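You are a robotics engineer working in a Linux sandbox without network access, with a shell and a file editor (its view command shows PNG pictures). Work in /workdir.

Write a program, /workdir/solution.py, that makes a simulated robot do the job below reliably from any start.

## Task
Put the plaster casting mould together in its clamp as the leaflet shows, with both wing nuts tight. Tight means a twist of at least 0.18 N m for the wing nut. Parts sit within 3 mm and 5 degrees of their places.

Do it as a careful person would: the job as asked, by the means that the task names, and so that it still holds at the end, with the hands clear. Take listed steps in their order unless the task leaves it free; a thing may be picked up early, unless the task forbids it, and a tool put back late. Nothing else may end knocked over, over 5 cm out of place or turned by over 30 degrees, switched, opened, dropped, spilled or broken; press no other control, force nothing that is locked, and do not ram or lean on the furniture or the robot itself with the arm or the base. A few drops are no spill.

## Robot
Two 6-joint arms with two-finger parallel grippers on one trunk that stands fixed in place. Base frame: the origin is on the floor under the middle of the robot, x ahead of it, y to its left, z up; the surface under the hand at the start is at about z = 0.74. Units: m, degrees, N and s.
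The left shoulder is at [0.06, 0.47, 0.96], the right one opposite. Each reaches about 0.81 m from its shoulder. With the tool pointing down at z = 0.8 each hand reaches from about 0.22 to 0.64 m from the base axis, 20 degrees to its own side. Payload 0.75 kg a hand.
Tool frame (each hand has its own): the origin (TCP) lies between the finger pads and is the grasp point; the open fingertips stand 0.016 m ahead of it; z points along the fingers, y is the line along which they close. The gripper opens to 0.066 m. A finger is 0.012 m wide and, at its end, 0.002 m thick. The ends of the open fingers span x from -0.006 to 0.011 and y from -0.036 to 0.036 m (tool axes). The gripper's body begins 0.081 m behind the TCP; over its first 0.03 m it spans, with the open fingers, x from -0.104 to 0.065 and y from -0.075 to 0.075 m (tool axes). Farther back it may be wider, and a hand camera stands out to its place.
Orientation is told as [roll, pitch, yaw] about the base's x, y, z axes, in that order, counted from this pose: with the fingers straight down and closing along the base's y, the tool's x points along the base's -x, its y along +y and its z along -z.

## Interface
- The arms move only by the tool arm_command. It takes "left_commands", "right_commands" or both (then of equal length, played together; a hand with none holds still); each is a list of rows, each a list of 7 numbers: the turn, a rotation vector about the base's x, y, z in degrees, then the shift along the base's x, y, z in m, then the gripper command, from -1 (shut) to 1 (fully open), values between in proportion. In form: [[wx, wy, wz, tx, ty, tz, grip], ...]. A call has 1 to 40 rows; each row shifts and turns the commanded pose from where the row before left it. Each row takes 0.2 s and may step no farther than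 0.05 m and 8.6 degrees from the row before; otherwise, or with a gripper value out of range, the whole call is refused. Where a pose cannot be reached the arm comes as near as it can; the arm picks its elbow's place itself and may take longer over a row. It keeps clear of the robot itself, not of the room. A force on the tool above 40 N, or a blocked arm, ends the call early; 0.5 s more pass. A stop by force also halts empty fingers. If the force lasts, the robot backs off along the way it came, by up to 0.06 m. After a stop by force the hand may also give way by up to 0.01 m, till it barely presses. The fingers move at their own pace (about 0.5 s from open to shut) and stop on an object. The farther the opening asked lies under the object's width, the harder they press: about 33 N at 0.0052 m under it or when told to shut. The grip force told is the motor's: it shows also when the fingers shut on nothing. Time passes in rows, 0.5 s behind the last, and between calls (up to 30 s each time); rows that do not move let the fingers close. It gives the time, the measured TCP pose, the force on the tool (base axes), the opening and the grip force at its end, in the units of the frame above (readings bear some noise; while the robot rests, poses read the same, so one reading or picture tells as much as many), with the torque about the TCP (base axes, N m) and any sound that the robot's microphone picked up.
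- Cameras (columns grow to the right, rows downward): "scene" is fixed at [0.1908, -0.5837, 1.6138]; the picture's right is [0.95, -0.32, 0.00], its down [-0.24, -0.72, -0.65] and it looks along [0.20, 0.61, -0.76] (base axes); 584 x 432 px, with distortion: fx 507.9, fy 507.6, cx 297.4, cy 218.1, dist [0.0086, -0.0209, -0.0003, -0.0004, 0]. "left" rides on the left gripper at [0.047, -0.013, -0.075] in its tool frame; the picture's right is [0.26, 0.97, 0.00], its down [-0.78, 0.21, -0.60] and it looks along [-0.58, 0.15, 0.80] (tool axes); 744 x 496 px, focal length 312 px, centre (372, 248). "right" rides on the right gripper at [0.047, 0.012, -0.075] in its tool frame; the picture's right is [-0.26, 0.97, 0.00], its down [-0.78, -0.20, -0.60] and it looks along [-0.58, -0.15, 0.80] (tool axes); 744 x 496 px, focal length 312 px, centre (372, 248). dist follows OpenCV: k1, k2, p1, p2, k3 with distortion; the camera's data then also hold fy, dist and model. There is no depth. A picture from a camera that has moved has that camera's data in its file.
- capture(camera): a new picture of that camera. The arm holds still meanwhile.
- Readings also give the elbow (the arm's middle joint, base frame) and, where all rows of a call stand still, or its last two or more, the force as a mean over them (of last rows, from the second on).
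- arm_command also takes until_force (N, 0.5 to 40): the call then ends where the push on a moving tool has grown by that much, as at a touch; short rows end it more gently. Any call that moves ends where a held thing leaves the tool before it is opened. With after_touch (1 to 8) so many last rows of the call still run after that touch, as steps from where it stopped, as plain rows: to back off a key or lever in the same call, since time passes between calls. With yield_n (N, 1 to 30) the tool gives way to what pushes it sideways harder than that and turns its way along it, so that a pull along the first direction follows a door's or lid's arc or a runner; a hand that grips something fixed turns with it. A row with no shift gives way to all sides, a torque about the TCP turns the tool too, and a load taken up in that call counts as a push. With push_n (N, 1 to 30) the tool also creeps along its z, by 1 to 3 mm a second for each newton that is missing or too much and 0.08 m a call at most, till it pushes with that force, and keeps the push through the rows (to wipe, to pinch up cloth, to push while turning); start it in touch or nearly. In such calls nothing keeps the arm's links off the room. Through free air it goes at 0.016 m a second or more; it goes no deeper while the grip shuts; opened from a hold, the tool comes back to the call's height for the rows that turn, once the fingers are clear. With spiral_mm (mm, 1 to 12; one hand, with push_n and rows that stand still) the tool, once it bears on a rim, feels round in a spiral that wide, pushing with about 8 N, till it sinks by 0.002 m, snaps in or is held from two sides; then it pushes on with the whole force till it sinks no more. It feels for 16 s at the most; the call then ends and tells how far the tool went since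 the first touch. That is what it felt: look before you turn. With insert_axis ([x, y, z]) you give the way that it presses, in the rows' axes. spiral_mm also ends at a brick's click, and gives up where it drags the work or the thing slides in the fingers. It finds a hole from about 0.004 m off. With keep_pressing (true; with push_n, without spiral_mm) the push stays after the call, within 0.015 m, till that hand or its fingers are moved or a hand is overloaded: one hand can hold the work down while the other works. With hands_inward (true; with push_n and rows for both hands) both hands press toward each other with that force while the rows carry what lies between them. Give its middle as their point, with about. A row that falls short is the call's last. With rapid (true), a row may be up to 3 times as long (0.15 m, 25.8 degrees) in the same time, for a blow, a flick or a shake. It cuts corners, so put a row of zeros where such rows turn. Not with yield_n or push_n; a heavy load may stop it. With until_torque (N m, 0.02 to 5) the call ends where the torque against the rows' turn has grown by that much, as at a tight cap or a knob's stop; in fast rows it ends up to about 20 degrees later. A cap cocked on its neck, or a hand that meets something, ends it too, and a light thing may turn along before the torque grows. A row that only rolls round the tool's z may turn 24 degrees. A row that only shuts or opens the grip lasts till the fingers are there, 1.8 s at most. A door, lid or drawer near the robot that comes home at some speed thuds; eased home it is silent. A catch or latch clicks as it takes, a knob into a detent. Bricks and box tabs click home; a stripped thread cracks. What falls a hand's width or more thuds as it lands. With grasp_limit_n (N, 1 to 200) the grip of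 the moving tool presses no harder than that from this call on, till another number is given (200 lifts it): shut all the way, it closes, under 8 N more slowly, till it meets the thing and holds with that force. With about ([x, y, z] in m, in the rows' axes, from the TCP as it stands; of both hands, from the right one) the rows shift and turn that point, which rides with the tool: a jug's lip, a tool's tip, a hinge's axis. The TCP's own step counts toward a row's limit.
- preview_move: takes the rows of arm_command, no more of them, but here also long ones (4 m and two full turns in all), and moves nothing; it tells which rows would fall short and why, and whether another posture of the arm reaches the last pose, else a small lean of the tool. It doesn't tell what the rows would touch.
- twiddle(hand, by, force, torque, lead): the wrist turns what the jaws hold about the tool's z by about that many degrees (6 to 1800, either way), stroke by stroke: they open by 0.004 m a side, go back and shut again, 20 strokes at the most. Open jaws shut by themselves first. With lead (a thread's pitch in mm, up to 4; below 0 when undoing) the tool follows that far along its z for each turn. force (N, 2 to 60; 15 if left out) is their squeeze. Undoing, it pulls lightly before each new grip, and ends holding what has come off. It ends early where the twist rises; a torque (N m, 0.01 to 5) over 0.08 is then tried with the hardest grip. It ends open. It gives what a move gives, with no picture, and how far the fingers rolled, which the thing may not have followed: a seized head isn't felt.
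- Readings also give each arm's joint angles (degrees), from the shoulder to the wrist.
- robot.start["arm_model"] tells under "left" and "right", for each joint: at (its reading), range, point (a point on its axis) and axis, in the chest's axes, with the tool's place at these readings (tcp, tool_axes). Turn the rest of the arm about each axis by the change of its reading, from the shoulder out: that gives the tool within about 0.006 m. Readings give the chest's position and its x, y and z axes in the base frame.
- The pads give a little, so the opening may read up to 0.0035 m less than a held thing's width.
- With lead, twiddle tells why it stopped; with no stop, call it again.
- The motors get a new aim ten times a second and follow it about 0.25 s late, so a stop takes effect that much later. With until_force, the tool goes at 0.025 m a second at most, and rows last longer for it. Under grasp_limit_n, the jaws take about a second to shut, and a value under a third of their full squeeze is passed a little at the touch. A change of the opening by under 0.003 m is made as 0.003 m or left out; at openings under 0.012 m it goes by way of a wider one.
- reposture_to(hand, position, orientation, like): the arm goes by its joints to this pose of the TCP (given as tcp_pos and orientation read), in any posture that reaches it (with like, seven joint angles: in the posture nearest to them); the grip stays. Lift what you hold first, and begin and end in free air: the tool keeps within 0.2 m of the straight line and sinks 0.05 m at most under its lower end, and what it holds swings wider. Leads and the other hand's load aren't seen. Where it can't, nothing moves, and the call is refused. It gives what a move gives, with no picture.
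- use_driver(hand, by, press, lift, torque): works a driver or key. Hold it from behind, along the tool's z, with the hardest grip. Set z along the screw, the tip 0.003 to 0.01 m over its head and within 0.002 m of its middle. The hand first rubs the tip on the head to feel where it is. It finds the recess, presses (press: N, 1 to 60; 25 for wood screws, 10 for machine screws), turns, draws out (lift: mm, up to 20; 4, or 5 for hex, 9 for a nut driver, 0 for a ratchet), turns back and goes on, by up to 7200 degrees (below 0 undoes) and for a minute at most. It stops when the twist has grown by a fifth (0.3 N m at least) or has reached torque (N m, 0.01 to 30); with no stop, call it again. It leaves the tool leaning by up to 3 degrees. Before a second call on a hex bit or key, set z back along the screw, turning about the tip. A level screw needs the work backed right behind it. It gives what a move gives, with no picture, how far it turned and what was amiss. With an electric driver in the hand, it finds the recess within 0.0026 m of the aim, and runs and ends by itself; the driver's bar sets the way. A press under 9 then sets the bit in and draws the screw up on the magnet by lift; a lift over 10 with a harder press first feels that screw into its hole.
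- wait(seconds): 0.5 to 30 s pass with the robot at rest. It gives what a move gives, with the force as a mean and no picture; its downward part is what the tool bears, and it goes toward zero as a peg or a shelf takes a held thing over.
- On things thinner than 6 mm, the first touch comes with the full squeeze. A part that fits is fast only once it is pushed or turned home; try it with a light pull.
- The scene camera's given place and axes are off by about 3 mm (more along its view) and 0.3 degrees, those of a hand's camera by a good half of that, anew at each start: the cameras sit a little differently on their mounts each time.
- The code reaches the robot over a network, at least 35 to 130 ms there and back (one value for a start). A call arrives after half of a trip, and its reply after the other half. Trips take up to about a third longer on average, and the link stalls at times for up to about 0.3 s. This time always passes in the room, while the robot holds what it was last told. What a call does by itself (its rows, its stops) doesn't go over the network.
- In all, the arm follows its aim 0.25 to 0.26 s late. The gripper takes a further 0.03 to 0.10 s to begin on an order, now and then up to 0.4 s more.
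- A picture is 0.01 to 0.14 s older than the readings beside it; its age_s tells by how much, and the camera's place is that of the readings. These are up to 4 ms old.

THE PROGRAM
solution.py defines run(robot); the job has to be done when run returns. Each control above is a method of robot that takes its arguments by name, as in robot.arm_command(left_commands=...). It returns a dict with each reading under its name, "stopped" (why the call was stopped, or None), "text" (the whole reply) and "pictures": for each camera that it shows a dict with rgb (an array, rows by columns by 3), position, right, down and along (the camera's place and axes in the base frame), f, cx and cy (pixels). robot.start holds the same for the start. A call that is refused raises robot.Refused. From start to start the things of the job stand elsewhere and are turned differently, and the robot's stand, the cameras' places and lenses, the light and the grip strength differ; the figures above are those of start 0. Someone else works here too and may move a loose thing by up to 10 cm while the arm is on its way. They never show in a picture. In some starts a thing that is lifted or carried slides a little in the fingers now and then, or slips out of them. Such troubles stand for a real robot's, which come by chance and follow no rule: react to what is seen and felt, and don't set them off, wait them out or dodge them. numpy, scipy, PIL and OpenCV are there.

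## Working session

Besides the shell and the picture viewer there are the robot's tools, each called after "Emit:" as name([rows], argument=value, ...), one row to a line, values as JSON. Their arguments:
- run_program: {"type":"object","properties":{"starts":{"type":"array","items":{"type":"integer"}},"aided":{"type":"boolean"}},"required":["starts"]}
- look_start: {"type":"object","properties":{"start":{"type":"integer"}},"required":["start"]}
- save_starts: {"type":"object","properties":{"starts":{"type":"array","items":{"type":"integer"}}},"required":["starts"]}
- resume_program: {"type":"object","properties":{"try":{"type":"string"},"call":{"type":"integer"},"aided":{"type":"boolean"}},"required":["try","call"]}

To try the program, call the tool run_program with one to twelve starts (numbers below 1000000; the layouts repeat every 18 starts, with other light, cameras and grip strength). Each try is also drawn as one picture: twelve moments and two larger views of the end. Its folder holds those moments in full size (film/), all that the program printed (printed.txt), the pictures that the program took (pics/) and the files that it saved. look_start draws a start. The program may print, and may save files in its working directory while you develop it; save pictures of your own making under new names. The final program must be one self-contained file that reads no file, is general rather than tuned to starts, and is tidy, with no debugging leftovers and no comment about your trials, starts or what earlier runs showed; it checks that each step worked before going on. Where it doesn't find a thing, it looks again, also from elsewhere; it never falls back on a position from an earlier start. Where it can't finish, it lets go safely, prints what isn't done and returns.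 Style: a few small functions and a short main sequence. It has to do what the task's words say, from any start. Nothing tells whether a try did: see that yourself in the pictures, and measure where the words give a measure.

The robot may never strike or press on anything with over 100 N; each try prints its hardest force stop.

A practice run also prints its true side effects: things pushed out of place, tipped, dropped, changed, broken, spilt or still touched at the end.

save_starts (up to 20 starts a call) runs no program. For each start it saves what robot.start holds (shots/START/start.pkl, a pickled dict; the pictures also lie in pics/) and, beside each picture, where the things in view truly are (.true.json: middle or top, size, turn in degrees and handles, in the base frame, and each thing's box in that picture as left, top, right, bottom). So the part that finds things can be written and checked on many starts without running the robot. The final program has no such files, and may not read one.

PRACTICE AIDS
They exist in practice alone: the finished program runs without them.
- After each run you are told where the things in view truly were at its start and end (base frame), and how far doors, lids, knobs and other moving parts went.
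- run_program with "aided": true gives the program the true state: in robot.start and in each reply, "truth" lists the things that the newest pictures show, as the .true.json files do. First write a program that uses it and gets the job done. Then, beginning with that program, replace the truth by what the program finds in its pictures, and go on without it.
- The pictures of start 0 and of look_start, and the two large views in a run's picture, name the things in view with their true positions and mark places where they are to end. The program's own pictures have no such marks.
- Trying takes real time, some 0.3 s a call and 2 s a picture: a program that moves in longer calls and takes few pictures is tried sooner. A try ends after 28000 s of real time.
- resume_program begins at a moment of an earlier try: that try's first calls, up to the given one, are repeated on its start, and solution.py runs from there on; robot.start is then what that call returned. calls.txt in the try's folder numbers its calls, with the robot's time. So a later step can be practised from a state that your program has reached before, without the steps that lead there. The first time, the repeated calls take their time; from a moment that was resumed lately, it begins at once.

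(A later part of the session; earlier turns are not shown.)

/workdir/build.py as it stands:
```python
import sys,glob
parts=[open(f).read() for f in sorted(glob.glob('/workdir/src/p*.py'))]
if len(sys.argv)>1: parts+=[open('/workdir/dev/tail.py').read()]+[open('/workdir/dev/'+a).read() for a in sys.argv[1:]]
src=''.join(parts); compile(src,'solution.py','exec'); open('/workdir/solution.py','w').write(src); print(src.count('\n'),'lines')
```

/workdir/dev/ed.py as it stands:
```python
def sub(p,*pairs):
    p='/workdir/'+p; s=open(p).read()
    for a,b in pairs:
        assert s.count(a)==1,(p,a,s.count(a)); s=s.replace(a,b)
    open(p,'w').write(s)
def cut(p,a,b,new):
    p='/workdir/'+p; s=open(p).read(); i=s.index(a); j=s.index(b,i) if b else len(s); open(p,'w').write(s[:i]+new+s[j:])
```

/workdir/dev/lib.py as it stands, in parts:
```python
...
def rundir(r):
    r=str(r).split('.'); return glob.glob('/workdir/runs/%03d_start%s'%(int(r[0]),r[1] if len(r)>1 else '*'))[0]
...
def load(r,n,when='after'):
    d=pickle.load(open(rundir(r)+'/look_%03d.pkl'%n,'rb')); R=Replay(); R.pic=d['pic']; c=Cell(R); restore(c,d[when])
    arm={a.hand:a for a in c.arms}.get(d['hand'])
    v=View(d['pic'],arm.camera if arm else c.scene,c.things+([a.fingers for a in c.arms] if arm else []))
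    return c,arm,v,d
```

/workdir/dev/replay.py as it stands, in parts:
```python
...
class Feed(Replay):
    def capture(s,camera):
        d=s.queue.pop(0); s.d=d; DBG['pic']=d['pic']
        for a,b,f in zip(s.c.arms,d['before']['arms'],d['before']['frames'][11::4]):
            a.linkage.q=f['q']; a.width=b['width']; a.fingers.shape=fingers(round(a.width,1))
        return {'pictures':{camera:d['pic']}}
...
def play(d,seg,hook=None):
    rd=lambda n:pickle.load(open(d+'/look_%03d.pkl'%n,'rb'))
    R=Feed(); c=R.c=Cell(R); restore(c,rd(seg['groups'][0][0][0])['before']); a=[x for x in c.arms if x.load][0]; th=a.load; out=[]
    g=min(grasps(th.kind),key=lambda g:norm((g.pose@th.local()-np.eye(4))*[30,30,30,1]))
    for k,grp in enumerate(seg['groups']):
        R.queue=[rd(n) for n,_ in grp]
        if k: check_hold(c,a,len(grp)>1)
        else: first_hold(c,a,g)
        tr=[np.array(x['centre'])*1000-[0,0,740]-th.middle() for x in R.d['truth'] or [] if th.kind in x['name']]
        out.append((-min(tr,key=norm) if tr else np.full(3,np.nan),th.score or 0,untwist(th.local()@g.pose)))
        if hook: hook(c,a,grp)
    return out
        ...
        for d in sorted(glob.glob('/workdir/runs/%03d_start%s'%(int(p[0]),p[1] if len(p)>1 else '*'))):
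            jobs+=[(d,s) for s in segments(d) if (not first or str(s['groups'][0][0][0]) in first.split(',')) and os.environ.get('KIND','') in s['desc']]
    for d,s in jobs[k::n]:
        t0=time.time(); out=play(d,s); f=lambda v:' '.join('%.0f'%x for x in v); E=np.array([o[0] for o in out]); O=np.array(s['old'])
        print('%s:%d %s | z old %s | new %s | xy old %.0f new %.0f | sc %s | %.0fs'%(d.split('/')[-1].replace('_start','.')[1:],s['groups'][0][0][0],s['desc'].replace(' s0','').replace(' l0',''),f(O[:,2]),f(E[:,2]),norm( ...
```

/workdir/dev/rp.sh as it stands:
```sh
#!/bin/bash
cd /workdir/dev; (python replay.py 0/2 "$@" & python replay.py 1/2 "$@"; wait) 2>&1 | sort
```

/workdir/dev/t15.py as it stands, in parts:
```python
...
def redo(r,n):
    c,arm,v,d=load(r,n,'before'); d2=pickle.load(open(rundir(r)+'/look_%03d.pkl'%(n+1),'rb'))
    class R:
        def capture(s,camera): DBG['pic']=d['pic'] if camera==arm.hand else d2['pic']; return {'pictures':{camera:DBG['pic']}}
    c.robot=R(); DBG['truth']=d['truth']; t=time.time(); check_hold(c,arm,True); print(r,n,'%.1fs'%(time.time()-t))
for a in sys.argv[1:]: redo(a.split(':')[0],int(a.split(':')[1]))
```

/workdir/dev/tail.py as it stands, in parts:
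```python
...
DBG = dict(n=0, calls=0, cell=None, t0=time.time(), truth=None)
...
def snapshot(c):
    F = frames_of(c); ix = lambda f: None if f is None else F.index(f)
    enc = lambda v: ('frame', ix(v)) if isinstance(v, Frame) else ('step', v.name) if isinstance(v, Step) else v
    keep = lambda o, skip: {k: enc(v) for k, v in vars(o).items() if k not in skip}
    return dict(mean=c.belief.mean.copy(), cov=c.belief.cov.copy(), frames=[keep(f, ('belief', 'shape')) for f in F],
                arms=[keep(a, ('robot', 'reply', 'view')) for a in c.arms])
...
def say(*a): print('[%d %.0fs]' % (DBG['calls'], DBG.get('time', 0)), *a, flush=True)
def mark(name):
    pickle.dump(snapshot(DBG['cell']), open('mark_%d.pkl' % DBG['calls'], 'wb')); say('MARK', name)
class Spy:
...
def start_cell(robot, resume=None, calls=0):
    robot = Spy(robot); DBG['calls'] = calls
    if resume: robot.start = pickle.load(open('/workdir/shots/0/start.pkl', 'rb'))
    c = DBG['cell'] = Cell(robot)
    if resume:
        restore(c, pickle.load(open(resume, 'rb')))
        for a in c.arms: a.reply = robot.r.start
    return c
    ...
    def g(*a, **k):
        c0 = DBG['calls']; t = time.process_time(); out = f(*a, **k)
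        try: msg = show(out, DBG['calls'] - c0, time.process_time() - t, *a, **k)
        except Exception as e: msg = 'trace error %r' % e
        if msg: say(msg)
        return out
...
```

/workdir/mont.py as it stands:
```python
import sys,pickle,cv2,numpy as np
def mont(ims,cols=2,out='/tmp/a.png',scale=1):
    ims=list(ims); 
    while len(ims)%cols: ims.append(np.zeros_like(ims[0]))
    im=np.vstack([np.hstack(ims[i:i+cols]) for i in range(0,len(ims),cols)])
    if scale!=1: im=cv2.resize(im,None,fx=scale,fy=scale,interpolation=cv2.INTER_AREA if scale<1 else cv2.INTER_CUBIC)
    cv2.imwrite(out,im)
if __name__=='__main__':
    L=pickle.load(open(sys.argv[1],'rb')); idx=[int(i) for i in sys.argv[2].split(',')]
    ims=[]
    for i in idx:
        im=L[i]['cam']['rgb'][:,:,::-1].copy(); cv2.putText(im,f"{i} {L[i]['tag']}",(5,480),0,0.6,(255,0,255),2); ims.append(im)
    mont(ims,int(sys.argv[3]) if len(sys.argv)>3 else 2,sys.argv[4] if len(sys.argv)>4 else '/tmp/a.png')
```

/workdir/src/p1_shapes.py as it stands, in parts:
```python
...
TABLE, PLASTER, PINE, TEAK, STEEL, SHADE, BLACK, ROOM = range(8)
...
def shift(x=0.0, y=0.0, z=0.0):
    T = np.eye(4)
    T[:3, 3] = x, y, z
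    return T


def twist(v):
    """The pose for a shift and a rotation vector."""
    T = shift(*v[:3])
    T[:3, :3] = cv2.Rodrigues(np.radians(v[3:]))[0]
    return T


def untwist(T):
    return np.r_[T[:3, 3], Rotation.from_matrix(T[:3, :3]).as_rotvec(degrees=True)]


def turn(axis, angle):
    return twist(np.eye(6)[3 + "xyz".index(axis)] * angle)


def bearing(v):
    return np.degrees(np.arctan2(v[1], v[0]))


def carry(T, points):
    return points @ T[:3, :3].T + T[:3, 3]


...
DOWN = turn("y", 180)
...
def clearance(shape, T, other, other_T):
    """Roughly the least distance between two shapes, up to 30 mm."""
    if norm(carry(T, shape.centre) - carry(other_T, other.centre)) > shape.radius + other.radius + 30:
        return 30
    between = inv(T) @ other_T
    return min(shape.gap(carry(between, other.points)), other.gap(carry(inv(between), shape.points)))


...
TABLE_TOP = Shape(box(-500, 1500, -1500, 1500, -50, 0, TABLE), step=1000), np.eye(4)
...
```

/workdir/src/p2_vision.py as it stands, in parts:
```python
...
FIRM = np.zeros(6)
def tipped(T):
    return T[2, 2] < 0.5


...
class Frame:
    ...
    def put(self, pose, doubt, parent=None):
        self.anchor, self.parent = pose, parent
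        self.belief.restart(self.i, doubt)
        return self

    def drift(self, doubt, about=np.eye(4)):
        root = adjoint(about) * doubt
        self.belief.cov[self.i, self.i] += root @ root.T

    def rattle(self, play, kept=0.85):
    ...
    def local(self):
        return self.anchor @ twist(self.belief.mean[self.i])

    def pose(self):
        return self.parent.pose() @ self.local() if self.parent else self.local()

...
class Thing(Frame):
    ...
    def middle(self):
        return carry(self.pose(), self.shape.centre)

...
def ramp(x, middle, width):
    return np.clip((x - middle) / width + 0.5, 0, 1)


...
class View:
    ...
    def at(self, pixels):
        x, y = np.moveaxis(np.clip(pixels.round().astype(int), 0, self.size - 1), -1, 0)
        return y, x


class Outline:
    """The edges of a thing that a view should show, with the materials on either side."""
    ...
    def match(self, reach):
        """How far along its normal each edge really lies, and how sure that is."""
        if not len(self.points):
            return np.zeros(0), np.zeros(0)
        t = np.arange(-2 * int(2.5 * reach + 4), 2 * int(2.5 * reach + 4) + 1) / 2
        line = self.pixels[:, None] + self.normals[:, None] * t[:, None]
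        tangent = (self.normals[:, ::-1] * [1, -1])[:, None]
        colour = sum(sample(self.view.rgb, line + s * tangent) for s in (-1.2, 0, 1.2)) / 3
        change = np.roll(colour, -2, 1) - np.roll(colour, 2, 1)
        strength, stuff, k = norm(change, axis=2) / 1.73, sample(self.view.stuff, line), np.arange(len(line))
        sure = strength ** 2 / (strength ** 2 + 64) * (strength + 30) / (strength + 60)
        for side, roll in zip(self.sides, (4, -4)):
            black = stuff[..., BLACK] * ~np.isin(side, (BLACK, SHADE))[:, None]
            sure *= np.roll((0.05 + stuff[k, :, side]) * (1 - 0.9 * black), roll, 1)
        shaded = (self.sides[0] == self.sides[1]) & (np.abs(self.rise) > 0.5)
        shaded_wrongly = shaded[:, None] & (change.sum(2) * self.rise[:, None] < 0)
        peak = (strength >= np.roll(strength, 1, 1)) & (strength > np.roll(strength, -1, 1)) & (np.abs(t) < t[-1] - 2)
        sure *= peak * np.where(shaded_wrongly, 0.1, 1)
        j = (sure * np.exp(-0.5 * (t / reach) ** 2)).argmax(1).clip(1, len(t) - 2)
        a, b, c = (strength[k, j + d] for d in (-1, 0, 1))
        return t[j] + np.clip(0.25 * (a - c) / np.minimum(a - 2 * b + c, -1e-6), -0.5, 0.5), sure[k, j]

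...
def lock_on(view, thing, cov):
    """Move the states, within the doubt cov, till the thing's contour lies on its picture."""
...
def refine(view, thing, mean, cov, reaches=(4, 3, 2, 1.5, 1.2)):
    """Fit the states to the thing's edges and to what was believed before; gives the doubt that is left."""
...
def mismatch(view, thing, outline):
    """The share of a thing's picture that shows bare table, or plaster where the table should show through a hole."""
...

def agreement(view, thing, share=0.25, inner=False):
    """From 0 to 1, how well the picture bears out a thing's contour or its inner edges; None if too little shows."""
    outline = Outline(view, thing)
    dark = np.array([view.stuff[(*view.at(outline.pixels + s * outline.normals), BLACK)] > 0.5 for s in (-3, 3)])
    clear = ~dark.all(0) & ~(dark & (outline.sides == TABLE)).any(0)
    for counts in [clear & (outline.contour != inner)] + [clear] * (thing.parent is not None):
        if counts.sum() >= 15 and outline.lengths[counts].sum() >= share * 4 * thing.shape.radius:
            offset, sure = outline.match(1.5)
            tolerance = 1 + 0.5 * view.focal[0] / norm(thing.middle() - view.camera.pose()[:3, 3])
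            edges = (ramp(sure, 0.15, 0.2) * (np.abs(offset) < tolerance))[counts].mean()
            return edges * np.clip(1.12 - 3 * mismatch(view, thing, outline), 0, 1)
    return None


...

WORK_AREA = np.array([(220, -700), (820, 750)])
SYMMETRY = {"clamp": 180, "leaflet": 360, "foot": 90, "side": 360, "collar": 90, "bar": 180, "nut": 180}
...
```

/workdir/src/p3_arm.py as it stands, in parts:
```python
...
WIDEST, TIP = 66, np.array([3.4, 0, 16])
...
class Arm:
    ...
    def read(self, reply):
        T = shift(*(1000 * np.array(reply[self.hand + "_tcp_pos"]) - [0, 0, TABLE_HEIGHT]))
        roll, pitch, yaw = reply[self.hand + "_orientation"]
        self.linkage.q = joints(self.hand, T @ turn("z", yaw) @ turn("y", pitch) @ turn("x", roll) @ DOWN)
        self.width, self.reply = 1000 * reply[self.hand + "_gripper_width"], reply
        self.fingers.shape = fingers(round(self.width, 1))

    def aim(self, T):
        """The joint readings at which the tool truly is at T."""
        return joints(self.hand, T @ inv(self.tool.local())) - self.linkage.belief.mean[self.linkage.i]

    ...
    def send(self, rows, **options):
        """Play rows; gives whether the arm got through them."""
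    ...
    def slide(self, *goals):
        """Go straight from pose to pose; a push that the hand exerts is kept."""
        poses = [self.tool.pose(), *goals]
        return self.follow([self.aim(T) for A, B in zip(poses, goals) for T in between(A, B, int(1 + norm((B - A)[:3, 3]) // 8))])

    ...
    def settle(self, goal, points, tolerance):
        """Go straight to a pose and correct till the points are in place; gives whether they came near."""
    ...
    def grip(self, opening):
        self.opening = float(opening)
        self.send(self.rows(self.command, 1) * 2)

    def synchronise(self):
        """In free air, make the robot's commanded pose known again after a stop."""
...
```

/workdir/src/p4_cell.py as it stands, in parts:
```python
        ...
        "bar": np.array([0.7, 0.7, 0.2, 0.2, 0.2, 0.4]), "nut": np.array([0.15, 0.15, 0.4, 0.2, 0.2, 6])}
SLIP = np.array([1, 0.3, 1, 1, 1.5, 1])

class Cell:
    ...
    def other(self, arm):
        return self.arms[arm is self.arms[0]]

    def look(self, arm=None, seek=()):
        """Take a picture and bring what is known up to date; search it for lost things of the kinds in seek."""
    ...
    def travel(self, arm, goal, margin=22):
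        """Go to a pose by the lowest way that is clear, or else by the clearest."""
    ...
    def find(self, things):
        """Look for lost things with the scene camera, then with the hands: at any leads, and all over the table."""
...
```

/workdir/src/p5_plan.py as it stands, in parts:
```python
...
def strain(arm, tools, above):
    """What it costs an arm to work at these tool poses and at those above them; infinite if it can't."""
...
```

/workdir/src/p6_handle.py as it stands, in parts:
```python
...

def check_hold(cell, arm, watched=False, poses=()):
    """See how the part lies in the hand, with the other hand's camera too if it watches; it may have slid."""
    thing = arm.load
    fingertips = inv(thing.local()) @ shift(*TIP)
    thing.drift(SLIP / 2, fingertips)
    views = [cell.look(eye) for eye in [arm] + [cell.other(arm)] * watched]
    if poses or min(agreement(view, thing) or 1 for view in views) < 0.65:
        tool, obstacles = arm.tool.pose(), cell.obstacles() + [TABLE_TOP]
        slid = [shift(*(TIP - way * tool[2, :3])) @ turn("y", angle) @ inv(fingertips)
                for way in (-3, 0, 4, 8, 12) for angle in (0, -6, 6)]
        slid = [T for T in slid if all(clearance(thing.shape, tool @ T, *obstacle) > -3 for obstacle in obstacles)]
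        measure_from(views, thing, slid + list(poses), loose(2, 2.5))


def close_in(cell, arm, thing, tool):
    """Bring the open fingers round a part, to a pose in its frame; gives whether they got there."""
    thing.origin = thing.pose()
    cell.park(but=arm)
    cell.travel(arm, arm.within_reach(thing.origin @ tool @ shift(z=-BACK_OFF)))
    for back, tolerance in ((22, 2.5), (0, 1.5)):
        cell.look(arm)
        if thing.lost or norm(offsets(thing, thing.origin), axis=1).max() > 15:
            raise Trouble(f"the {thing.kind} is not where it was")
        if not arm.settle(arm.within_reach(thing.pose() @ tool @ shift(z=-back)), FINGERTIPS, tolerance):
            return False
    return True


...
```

View /tmp/a.png

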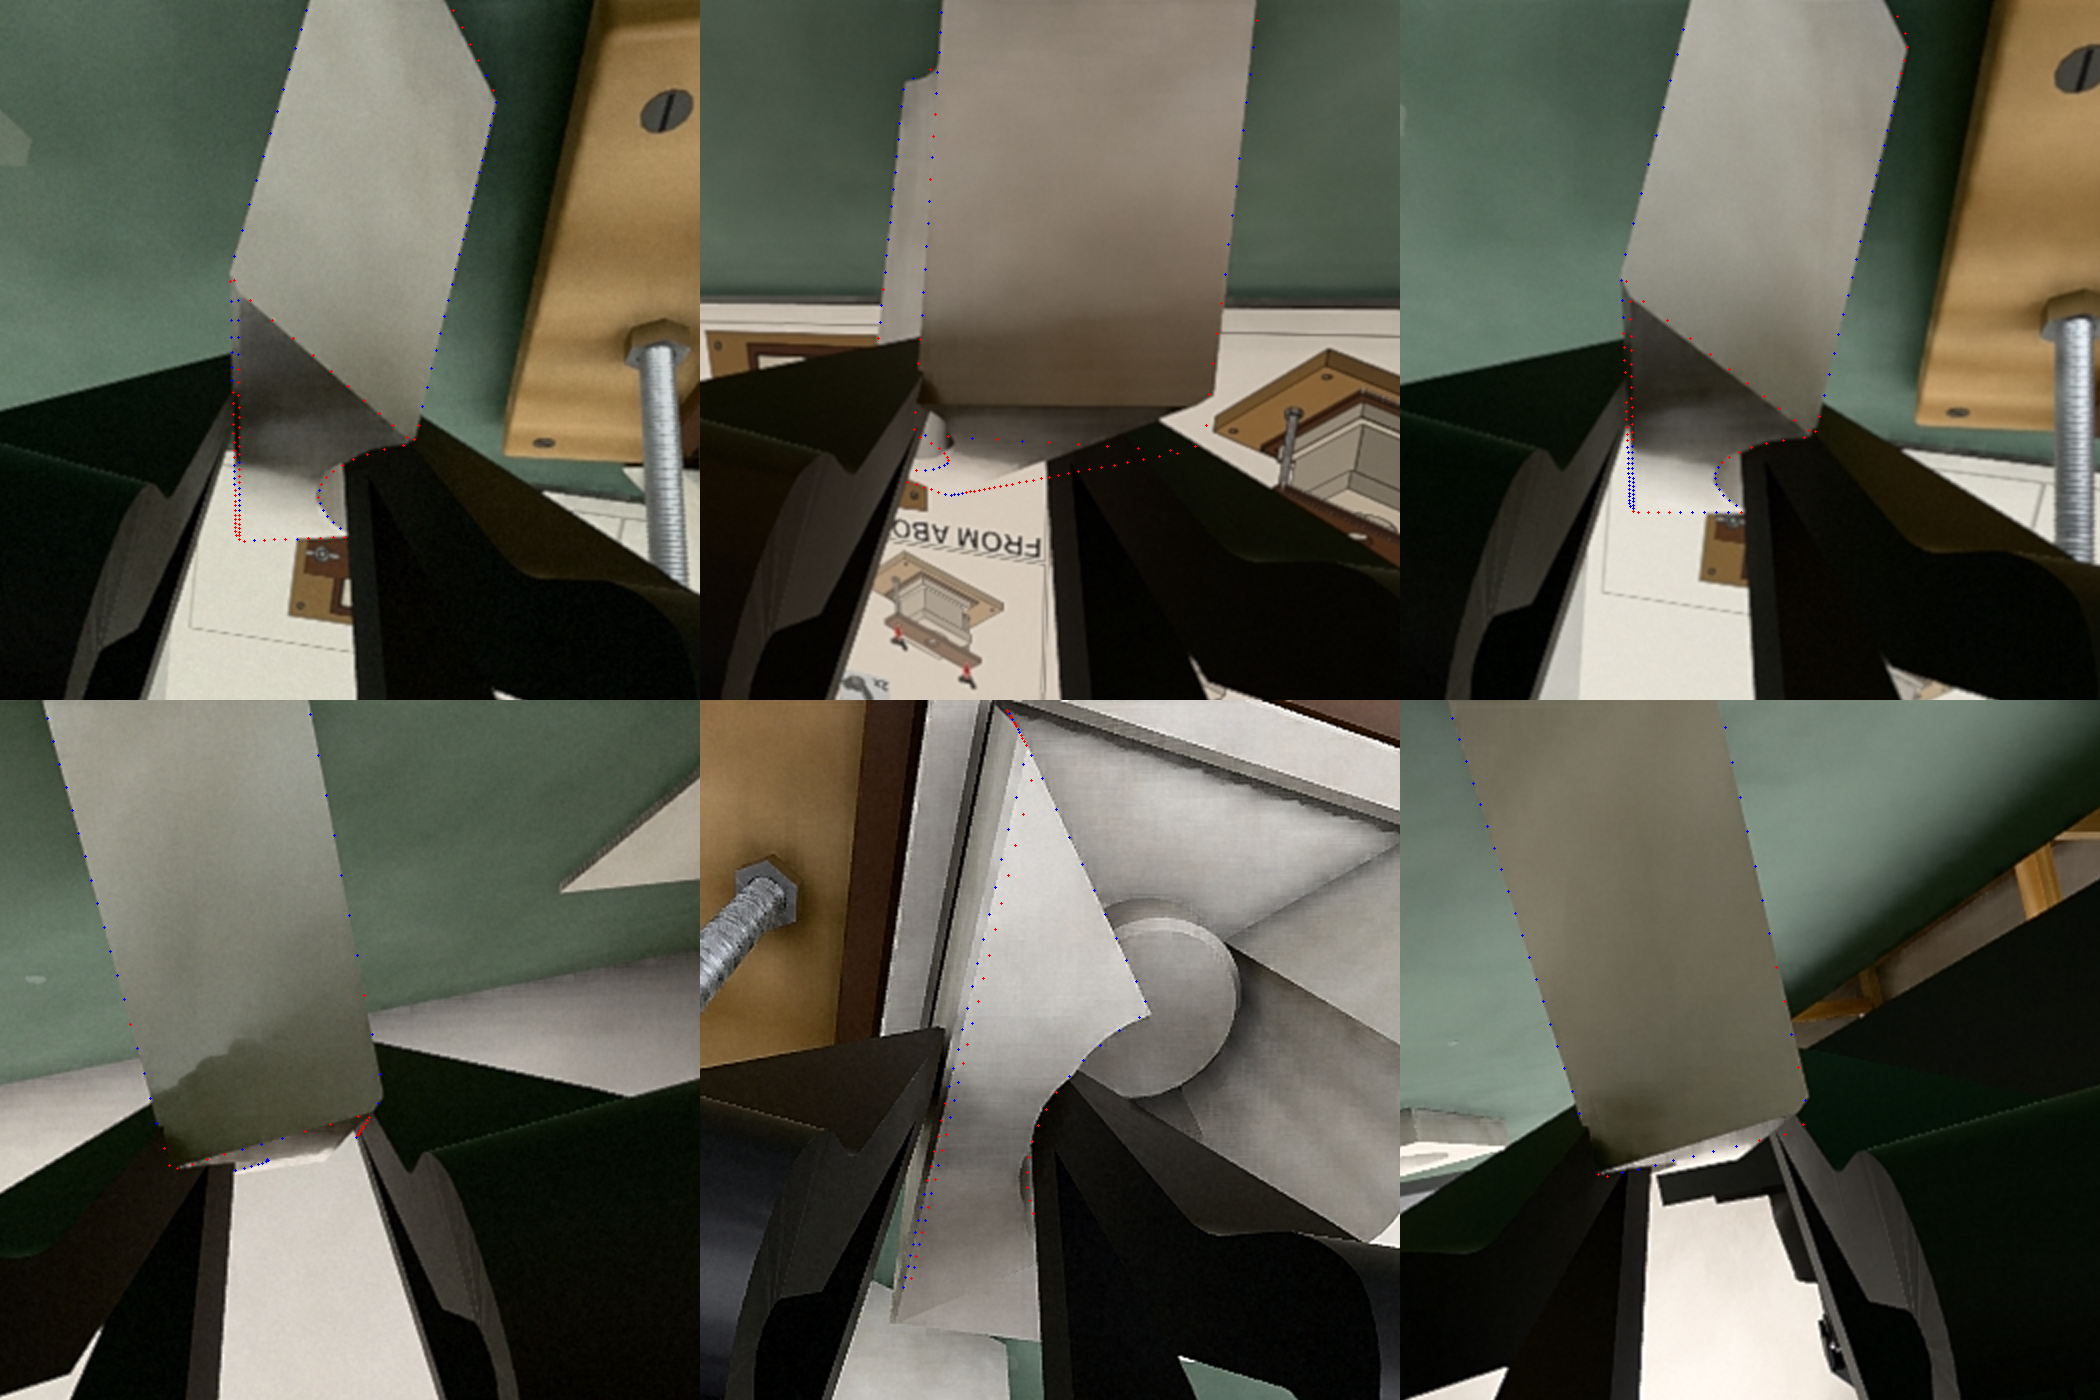

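```bash
cd /workdir/dev; cat > /tmp/p.py <<'E'
from ed import *
sub('src/p2_vision.py',
('''        self.belief.cov[self.i, self.i] += root @ root.T
''','''        self.belief.cov[self.i, self.i] += root @ root.T
'''),
('''        shaded = (self.sides[0] == self.sides[1]) & (np.abs(self.rise) > 0.5)
''','''        shaded = (self.sides[0] == self.sides[1]) & (np.abs(self.rise) > 0.5) & (self.thing.kind != "side")
'''))
cut('src/p2_vision.py','def agreement(','WORK_AREA =','''def borne_out(view, thing):
    """A thing's outline, how well the picture shows each of its edges, and which of them no hand hides."""
    outline = Outline(view, thing)
    dark = np.array([view.stuff[(*view.at(outline.pixels + s * outline.normals), BLACK)] > 0.5 for s in (-3, 3)])
    offset, sure = outline.match(1.5)
    tolerance = 1 + 0.5 * view.focal[0] / norm(thing.middle() - view.camera.pose()[:3, 3])
    return outline, ramp(sure, 0.15, 0.2) * (np.abs(offset) < tolerance), ~dark.all(0) & ~(dark & (outline.sides == TABLE)).any(0)


def agreement(view, thing, share=0.25, inner=False):
    """From 0 to 1, how well the picture bears out a thing's contour or its inner edges; None if too little shows."""
    outline, shown, clear = borne_out(view, thing)
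    for counts in [clear & (outline.contour != inner)] + [clear] * (thing.parent is not None):
        if counts.sum() >= 15 and outline.lengths[counts].sum() >= share * 4 * thing.shape.radius:
            return shown[counts].mean() * np.clip(1.12 - 3 * mismatch(view, thing, outline), 0, 1)
    return None


def evidence(view, thing):
    """The length of a thing's edges that a picture shows, less what speaks against them; it ranks rival poses."""
    outline, shown, clear = borne_out(view, thing)
    if not clear.any():
        return 0
    return outline.lengths[clear] @ (shown[clear] - 0.35) - 10 * thing.shape.radius * mismatch(view, thing, outline)


TRUSTED = 0.5


def fit(view, thing):
    """Move the states so that a thing fits its picture; gives the doubt that would be left."""
    mean, cov = thing.belief.mean.copy(), thing.belief.cov
    lock_on(view, thing, cov)
    return refine(view, thing, mean, cov)


def measure(view, thing):
    """Learn from a thing's edges, unless they disagree with the picture; gives the agreement."""
    belief = thing.belief
    if agreement(view, thing, share=0.1) is None:
        return None
    mean = belief.mean.copy()
    left = fit(view, thing)
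    score = agreement(view, thing)
    if (score or 0) >= TRUSTED:
        belief.cov = left
    else:
        belief.mean = mean
    return score


def measure_from(views, thing, poses, doubt, about=np.eye(4)):
    """Fit a thing afresh from several poses in its parent's frame; gives whether a clearly better fit was found and kept."""
    belief = thing.belief
    mean, cov, now = belief.mean, belief.cov, sum(evidence(view, thing) for view in views)
    fits = [(now + 0.1 * abs(now) + 0.15 * thing.shape.radius, thing.anchor, mean, cov)]
    for T in poses:
        belief.mean, belief.cov = mean.copy(), cov.copy()
        thing.put(T, FIRM, thing.parent).drift(doubt, about)
        for view in views:
            belief.cov = fit(view, thing)
        fits.append((sum(evidence(view, thing) for view in views), thing.anchor, belief.mean, belief.cov))
    _, thing.anchor, belief.mean, belief.cov = max(fits, key=lambda f: f[0])
    thing.score = max(agreement(view, thing) or 0 for view in views)
    return belief.mean is not mean


''')
cut('src/p6_handle.py','def check_hold(','def close_in(','''def check_hold(cell, arm, watched=False, poses=()):
    """See how the part lies in the hand, with the other hand's camera too if it watches; it may have slid or turned."""
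    thing = arm.load
    fingertips = inv(thing.local()) @ shift(*TIP)
    thing.drift(SLIP / 2, fingertips)
    views = [cell.look(eye) for eye in [arm] + [cell.other(arm)] * watched]
    tool, obstacles = arm.tool.pose(), cell.obstacles() + [TABLE_TOP]
    up = tool[2, :3]
    moves = [np.r_[-way * up, 0, 0, 0] for way in (0, -5, 5, 10)] + [
        np.r_[0, 0, 0, angle * axis] for angle in (-7, 7) for axis in (up, np.eye(3)[1])]
    for _ in range(3):
        rivals = [shift(*TIP) @ twist(move) @ shift(*-TIP) @ thing.local() for move in moves] + list(poses)
        rivals = [T for T in rivals if all(clearance(thing.shape, tool @ T, *obstacle) > -4 for obstacle in obstacles)]
        if not measure_from(views, thing, rivals, 2 * SLIP, fingertips):
            break


''')
sub('src/p4_cell.py',('SLIP = np.array([1, 0.3, 1, 1, 1.5, 1])','SLIP = np.array([1, 0.4, 1, 1, 1.5, 1.2])'))
sub('dev/replay.py',("if (not first or","if all(os.path.exists(d+'/look_%03d.pkl'%m) for g in s['groups'] for m,_ in g) and (not first or"),
("for a,b,f in zip","DBG['truth']=d['truth']\n        for a,b,f in zip"),
("out.append((-min(tr,key=norm) if tr else np.full(3,np.nan),th.score or 0,untwist(th.local()@g.pose)))",
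 "tt=[x['tilt'] for x in R.d['truth'] or [] if th.kind in x['name']]\n        out.append((-min(tr,key=norm) if tr else np.full(3,np.nan),th.score or 0,np.degrees(np.arccos(th.pose()[2,2]))-tt[np.argmin(norm(tr,axis=1))] if tr else np.nan))"),
("| sc %s | %.0fs'","| sc %s | tilt %.0f | %.0fs'"),("f([100*o[1] for o in out]),","f([100*o[1] for o in out]),max(abs(o[2]) for o in out),"))
E
PYTHONPATH=. python /tmp/p.py; timeout 570 ./rp.sh 33.36:70 33.43:48,79 33.52:66,70,76,25 33.39:10 25.21:10 25.22 24.28:12 25.25:68 25.34:65
```

```text
24.28:12 side left t-45 w15 | z old -0 -0 -0 | new 1 0 -0 | xy old 7 new 5 | sc 69 97 98 | tilt 0 | 5s
25.22:10 nut left t-40 l5 w4 | z old 0 1 1 | new -0 1 -4 | xy old 7 new 6 | sc 74 78 56 | tilt 2 | 6s
25.22:16 foot left t5 w42 | z old -0 0 0 -0 0 | new -0 0 0 -0 0 | xy old 4 new 4 | sc 87 86 86 97 95 | tilt 0 | 15s
25.22:40 side left t10 w15 | z old 0 0 1 -4 | new 0 -0 1 0 | xy old 4 new 3 | sc 90 93 96 91 | tilt 1 | 14s
25.25:68 side left t-40 w15 | z old -2 -0 0 0 0 | new 1 -0 0 0 -0 | xy old 6 new 6 | sc 55 65 76 76 60 | tilt 1 | 15s
33.36:70 side left t-20 l-20 w16 | z old -13 -12 -25 | new 0 2 2 | xy old 10 new 2 | sc 91 93 93 | tilt 0 | 8s
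33.39:10 foot left t45 w42 | z old 0 0 1 0 0 -0 -1 -0 0 | new 0 0 1 0 0 -1 -1 -0 0 | xy old 4 new 4 | sc 85 86 81 86 85 77 84 88 96 | tilt 1 | 31s
33.43:48 side left t-20 w16 | z old 0 -11 -12 -11 -11 -11 -11 -11 -8 -8 -7 -18 -18 -18 | new 0 1 -0 1 1 1 0 1 0 0 1 1 0 1 | xy old 7 new 6 | sc 98 70 60 63 64 59 85 70 65 64 62 76 68 61 | tilt 0 | 50s
33.43:79 side left t-35 w16 | z old -1 -0 0 1 1 1 1 1 1 -0 | new 3 0 0 1 0 -0 0 1 0 0 | xy old 7 new 5 | sc 73 76 82 68 71 78 80 76 71 64 | tilt 1 | 27s
33.52:25 foot left t5 w42 | z old 0 -0 0 0 0 -1 -0 0 -0 | new 0 -0 0 1 0 -1 -0 0 -0 | xy old 3 new 3 | sc 86 80 83 86 87 79 78 88 80 | tilt 1 | 35s
33.52:66 side left t5 w16 | z old 2 | new 1 | xy old 4 new 4 | sc 98 | tilt 4 | 4s
33.52:70 side right t-55 w16 | z old -2 -0 0 | new -2 -2 -1 | xy old 8 new 8 | sc 66 68 67 | tilt 6 | 5s
33.52:76 side left t15 w16 | z old 0 1 1 -0 -1 | new -1 1 1 -0 0 | xy old 3 new 4 | sc 75 64 77 68 73 | tilt 1 | 14s
```

```bash
cd /workdir/dev; nohup ./rp.sh 33 25 24 > /tmp/rp1.txt 2>&1 &
cd /workdir/dev; grep -n -B6 -A6 "Trying again, since the nut has slipped" ../runs/033_start43/printed.txt | cut -c1-200; grep -B3 -A8 "Trying again, since the bar has slipped" ../runs/033_start43/printed.txt | cut -c1-200;  python - <<'E'
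from lib import *
for r,n in (('33.43',174),('33.52',86),('33.36',127)):
    c,a,v,d=load(r,n)
    for t in c.things:
        if t.anchor is not None and tipped(t.pose()): print(r,t.kind,t.lost,t.score,t.pose().round(2))
for n in range(160,175):
    d=pickle.load(open(rundir('33.43')+'/look_%03d.pkl'%n,'rb')); print(n,d['hand'],[(x['centre'],x['yaw'],x['tilt']) for x in d['truth'] if 'nut' in x['name']])
E
```

```text
334-[423 870s]   settle 2 calls miss [ 0.1  1.3 -2.1] max 1.6 q [ 68.  61.  47. -14.  75. 101.]
335-[426 872s] look 159 left cl89 le81 fo99 co41 si87 si75 nu71 nu89 jump [ 0.5  0.6 -0.6  0.1 -0.1  0. ] 1.0s
336-[426 872s]   held w 38.8 sc 0.8895838260650635 [ 6.9  0.1 25.2 -0.1 15.4 -0.1] err [-0.6 -2.4  0.7]
337-[426 872s] PICK nut left t-15 s0 l0 w38 w 38.8 in hand [-0.1  0.   1.5 -0.1  0.4 -0.1] score 0.89
338-[426 872s] PLACE nut left wing nut [  0.   85.  137.8   0.    0.  -15. ] cost 0.0
339-[427 876s] STOPPED stopped in row 4 (left hand): the held thing left the tool; the commanded pose is now the measured one
340:Trying again, since the nut has slipped out of the hand.
341-[430 882s] look 160 scene cl50 le81 fo61 co89 ba72 nu?12 nu?26  0.9s
342-[432 886s] look 161 right cl99 le81 fo96 co72 ba79 si95 nu87 nu79 jump [ 0.  -0.4 -0.6 -0.1  0.3  0.1] 3.0s
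343-[432 886s] PLAN nut at [465.2  95.4  10.1] left t30 s0 l0 w38 cost 3.0 seat margin 5 1.0s
344-[436 902s] look 162 left cl99 le81 fo83 nu90 jump [-0.5  1.9  0.3  0.1 -0.1 -0.3] 0.6s
345-[437 904s]   settle 1 calls miss [-0.9 -0.2  0.2] max 1.0 q [ 35.  38.  96.  39.  26. 119.]
346-[438 904s] look 163 left cl98 le81 fo87 nu87 jump [-0.7  0.7  0.7  0.1 -0.2  0. ] 0.5s
[360 742s] look 137 left cl71 le81 ba85 nu84 jump [-1.8  0.1  0.2 -0.1  0.   0. ] 0.6s
[362 744s]   settle 2 calls miss [-1.4 -0.3  0.1] max 1.4 q [ 62.  58.  61. -27.  84. -45.]
[364 748s] STOPPED stopped in row 4 (left hand): the held thing left the tool; the commanded pose is now the measured one
Trying again, since the bar has slipped out of the hand.
[367 754s] look 138 scene cl57 le81 fo74 co86 ba66 nu?0 nu?41  1.5s
[367 754s] PLAN bar at [373.3 102.7   6. ] left t35 s0 l0 w50 cost 3.6 seat margin 5 0.4s
[370 762s] look 139 left cl94 le81 ba?0 nu83 nu91 jump [-0.8 -0.7 -0.1 -0.  -0.2 -0. ] 2.6s
Trying again, since the bar is not where it was.
[372 770s] look 140 scene cl57 le81 fo75 co86 ba?0 nu?0 nu?33  2.5s
[374 775s] look 141 left cl79 le81 fo89 co72 ba95 nu93 nu? jump [-1.2  0.7  1.2  0.2  0.3 -0.1] 3.7s
[374 775s] PLAN bar at [441.5 163.2   6. ] left t35 s0 l0 w50 cost 3.6 seat margin 5 0.5s
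[377 784s] look 142 left cl85 le81 fo75 ba92 nu77 nu? jump [-0.1 -1.1 -0.8 -0.1 -0.3  0.2] 0.6s
33.43 nut False None [[  0.    1.   -0.2 292.8]
 [  0.5  -0.2  -0.9 -66.4]
 [ -0.9  -0.1  -0.5  12.5]
 [  0.    0.    0.    1. ]]
33.52 side False None [[  0.2   0.    1.  335.8]
 [ -1.    0.    0.2  -5.4]
 [ -0.   -1.    0.   45. ]
 [  0.    0.    0.    1. ]]
160 None [([0.293, -0.073, 0.747], -10.0, 120), ([0.465, 0.099, 0.75], 22.0, 0)]
161 right [([0.293, -0.073, 0.747], -10.0, 120), ([0.465, 0.099, 0.75], 22.0, 0)]
162 left [([0.293, -0.073, 0.747], -10.0, 120), ([0.465, 0.099, 0.75], 22.0, 0)]
163 left [([0.293, -0.073, 0.747], -10.0, 120), ([0.465, 0.099, 0.75], 22.0, 0)]
164 left [([0.293, -0.073, 0.747], -10.0, 120), ([0.467, 0.097, 0.774], 22.0, 0)]
165 left [([0.293, -0.073, 0.747], -10.0, 120), ([0.586, 0.184, 0.909], 119.0, 1)]
166 right [([0.293, -0.073, 0.747], -10.0, 120), ([0.585, 0.184, 0.909], 119.0, 1)]
167 left [([0.293, -0.073, 0.747], -10.0, 120), ([0.583, 0.187, 0.899], 120.0, 1)]
168 right [([0.293, -0.073, 0.747], -10.0, 120), ([0.583, 0.187, 0.899], 120.0, 1)]
169 left [([0.293, -0.073, 0.747], -10.0, 120), ([0.585, 0.185, 0.892], 120.0, 1)]
170 right [([0.293, -0.073, 0.747], -10.0, 120), ([0.585, 0.185, 0.892], 120.0, 1)]
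171 left [([0.293, -0.073, 0.747], -10.0, 120), ([0.585, 0.185, 0.888], 120.0, 0)]
172 right [([0.293, -0.073, 0.747], -10.0, 120), ([0.585, 0.185, 0.888], 120.0, 0)]
173 left [([0.293, -0.073, 0.747], -10.0, 120), ([0.585, 0.185, 0.888], 120.0, 0)]
174 right [([0.293, -0.073, 0.747], -10.0, 120), ([0.585, 0.185, 0.888], 120.0, 0)]
```

```bash
cd /workdir/dev; cat > e15.py <<'E'
def run(robot):
    c=start_cell(robot,'/workdir/runs/027_start22/mark_161.pkl',161)
    for a in c.arms:
        a.read(robot.start); a.command=a.linkage.q; a.in_step=False
    a=c.arms[1]
    th=min([t for t in c.things if t.kind=='side'],key=lambda t:norm(t.middle()[:2]-[364,-143])); th.fell=True
    a.grip(66); a.slide(shift(z=40)@a.tool.pose()); a.synchronise()
    heel=shift(0,44.8,0)
    for u0,depth in ((5,8),(4,14),(3,5)):
        def tool(P,theta,press,flip):
            Q=P@heel@turn('x',theta)@inv(heel)
            tip=carry(Q,np.array([0,22+u0*9/70,u0])); d=P[:3,2]
            return shift(*tip)@shift(z=-press)@turn('z',bearing(d))@turn('y',-12)@turn('z',flip)@DOWN@shift(*-TIP)
        P=th.pose(); flip=min((0,180),key=lambda f:strain(a,tool(P,0,0,f),tool(P,0,-40,f)))
        a.opening=0.
        c.travel(a,tool(P,0,-45,flip))
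        for back in (20,4):
            c.look(a); P=th.pose(); a.settle(tool(P,0,-back,flip),TIP[None],1.2)
        c.look(a); P=th.pose()
        sag=a.command-a.linkage.q
        for way in ([(0,0),(0,depth)],[(t,depth) for t in (10,20,30)],[(t,depth*.8) for t in (40,50)],[(t,depth*.5) for t in (60,70)],[(80,0),(90,0)]):
            rows=[]
            for w in way: rows+=a.rows(a.aim(tool(P,*w,flip))+sag,0.05)
            a.send(rows); v=c.capture(a); 
            pickle.dump(dict(pic=DBG['pic'],before=snapshot(c),after=snapshot(c),hand='right',seek=[],truth=DBG['truth']),open('look_%03d.pkl'%(DBG['calls']),'wb'))
            say(w,len(rows),[(x['centre'],x['yaw'],x['tilt']) for x in DBG['truth'] if 'side' in x['name'] and x['centre'][2]<0.79 and x['centre'][1]<-0.05],a.reply['right_contact_force'],'tip',carry(inv(P)@a.tool.pose(),TIP))
        a.send(a.rows(a.aim(shift(z=60)@shift(*-15*P[:3,2])@tool(P,90,0,flip))+sag,0.2)); a.synchronise()
        a.grip(66); c.look(a); c.find([th]); say('now',th.lost,th.pose().round(2))
        if th.lost or not tipped(th.pose()): break
    mark('end')
E
cd ..; python build.py e15.py
```

```text
1676 lines
```

Emit:
resume_program(try="027_start22", call=161, aided=true)

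```text
start 22: the program ran to its end; ended at 408 s after 67 calls; force stops 0; side effects: none; picture: runs/034_start22/film.png
truly, at the start (base frame, m): mould foot middle [0.351, 0.371, 0.754], turned -149.0 degrees; mould side middle [0.571, -0.103, 0.775], turned 55.0 degrees; mould side middle [0.397, 0.222, 0.775], turned -6.0 degrees; mould side middle [0.486, 0.025, 0.775], turned 168.0 degrees; mould side middle [0.385, -0.091, 0.775], turned 62.0 degrees; pouring collar middle [0.39, 0.63, 0.751], turned -61.0 degrees; clamp bar middle [0.683, 0.358, 0.746], turned 83.0 degrees; wing nut middle [0.692, 0.111, 0.75], turned 162.0 degrees; wing nut middle [0.405, 0.107, 0.75], turned 135.0 degrees
truly, at the end (base frame, m): mould foot middle [0.535, 0.249, 0.772], turned -180.0 degrees; mould side middle [0.571, -0.103, 0.775], turned 55.0 degrees; mould side middle [0.535, 0.279, 0.807], turned 180.0 degrees; mould side middle [0.565, 0.249, 0.807], turned 90.0 degrees; mould side middle [0.366, -0.151, 0.755], turned 3.0 degrees; pouring collar middle [0.39, 0.63, 0.751], turned -61.0 degrees; clamp bar middle [0.683, 0.358, 0.746], turned 83.0 degrees; wing nut middle [0.319, 0.002, 0.75], turned -148.0 degrees
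 look 6 right le79 si100 si100 nu100 jump [ 0.9 -1.2 -0.4  0.  -0.1 -0. ] 0.3s
[192 362s]   settle 2 calls miss [-0.3 -0.3 -0.4] max 0.5 q [ 53.  44.  78. -10.  69. -33.]
[193 362s] look 7 right le79 si100 jump [ 0.5 -1.1 -0.8 -0.  -0.   0. ] 0.3s
[195 365s] (0, 14) 9 [([0.571, -0.103, 0.775], 55.0, 0), ([0.363, -0.149, 0.755], 0.0, 90)] [-6.6, -6.7, 7.4] tip [-2.1 21.7  0.1]
[197 367s] (30, 14) 6 [([0.571, -0.103, 0.775], 55.0, 0), ([0.364, -0.139, 0.768], -1.0, 65)] [-5.0, -7.4, 5.4] tip [ -3.6  24.  -10.5]
[199 369s] (50, 11.200000000000001) 4 [([0.571, -0.103, 0.775], 55.0, 0), ([0.364, -0.134, 0.771], -2.0, 56)] [-4.3, -5.8, 4.9] tip [ -4.9  25.8 -16.3]
[201 370s] (70, 7.0) 4 [([0.571, -0.103, 0.775], 55.0, 0), ([0.364, -0.141, 0.755], -2.0, 90)] [-4.5, -7.0, 2.1] tip [ -5.4  29.6 -19.6]
[203 372s] (90, 0) 4 [([0.571, -0.103, 0.775], 55.0, 0), ([0.364, -0.141, 0.755], -2.0, 90)] [-5.0, -6.8, 2.3] tip [ -6.4  30.  -22. ]
[206 376s] look 8 right le79 si100 si70 nu93 nu94 jump [ 0.5 -1.4 -0.3 -0.1 -0.1  0.1] 3.7s
[206 376s] now False [[   0.    -0.2    1.   332.9]
 [   1.     0.    -0.  -148.8]
 [  -0.     1.     0.2  -16.1]
 [   0.     0.     0.     1. ]]
[209 385s] look 9 right le79 si100 jump [0.1 0.3 0.2 0.  0.1 0.1] 3.7s
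[211 393s]   settle 2 calls miss [0.1 0.6 1.3] max 0.7 q [ 53.  43.  77.  -9.  72. 148.]
[212 393s] look 10 right le79 si100 jump [ 1.3  0.8 -1.  -0.   0.   0.1] 0.3s
[214 396s]   settle 2 calls miss [-0.5 -0.5  0. ] max 0.8 q [ 53.  44.  77.  -9.  70. 148.]
[215 396s] look 11 right le79 si100 jump [ 1.6 -0.1  0.2 -0.   0.   0.1] 0.2s
[217 398s] (0, 5) 5 [([0.571, -0.103, 0.775], 55.0, 0), ([0.364, -0.141, 0.755], -2.0, 90)] [-5.6, -4.9, 11.2] tip [-1.1 21.2  4.5]
[219 399s] (30, 5) 6 [([0.571, -0.103, 0.775], 55.0, 0), ([0.364, -0.129, 0.77], -2.0, 60)] [-5.4, -4.8, 11.0] tip [-1.1 23.  -7.4]
[221 401s] (50, 4.0) 4 [([0.571, -0.103, 0.775], 55.0, 0), ([0.365, -0.114, 0.777], -2.0, 34)] [-2.9, -1.9, 7.9] tip [ -0.6  26.7 -18.3]
[223 402s] (70, 2.5) 4 [([0.571, -0.103, 0.775], 55.0, 0), ([0.366, -0.151, 0.755], 3.0, 90)] [-5.0, -7.2, 2.0] tip [  1.6  40.9 -15.5]
[225 404s] (90, 0) 3 [([0.571, -0.103, 0.775], 55.0, 0), ([0.366, -0.151, 0.755], 3.0, 90)] [-6.3, -8.9, 6.4] tip [  1.5  43.3 -15.8]
[228 407s] look 12 right le79 si100 jump [-1.  -0.8 -2.7  0.4  0.1 -0. ] 0.2s
[228 407s] now False [[  -1.     0.     0.1  366.2]
 [  -0.1    0.    -1.  -108.2]
 [  -0.    -1.    -0.    44.7]
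 [   0.     0.     0.     1. ]]
[228 407s] MARK end
```

```bash
cd /workdir; ls; cat /tmp/rp1.txt | tail -80; ps aux | grep -c rp.sh; wc -l src/*.py
```

```text
base.py
build.py
dev
mont.py
old
pics
runs
shots
solution.py
src
start0
survey.py
topview.py
3
  215 src/p1_shapes.py
  450 src/p2_vision.py
  193 src/p3_arm.py
  180 src/p4_cell.py
  166 src/p5_plan.py
  242 src/p6_handle.py
   95 src/p7_nuts.py
   26 src/p8_main.py
 1567 total
```

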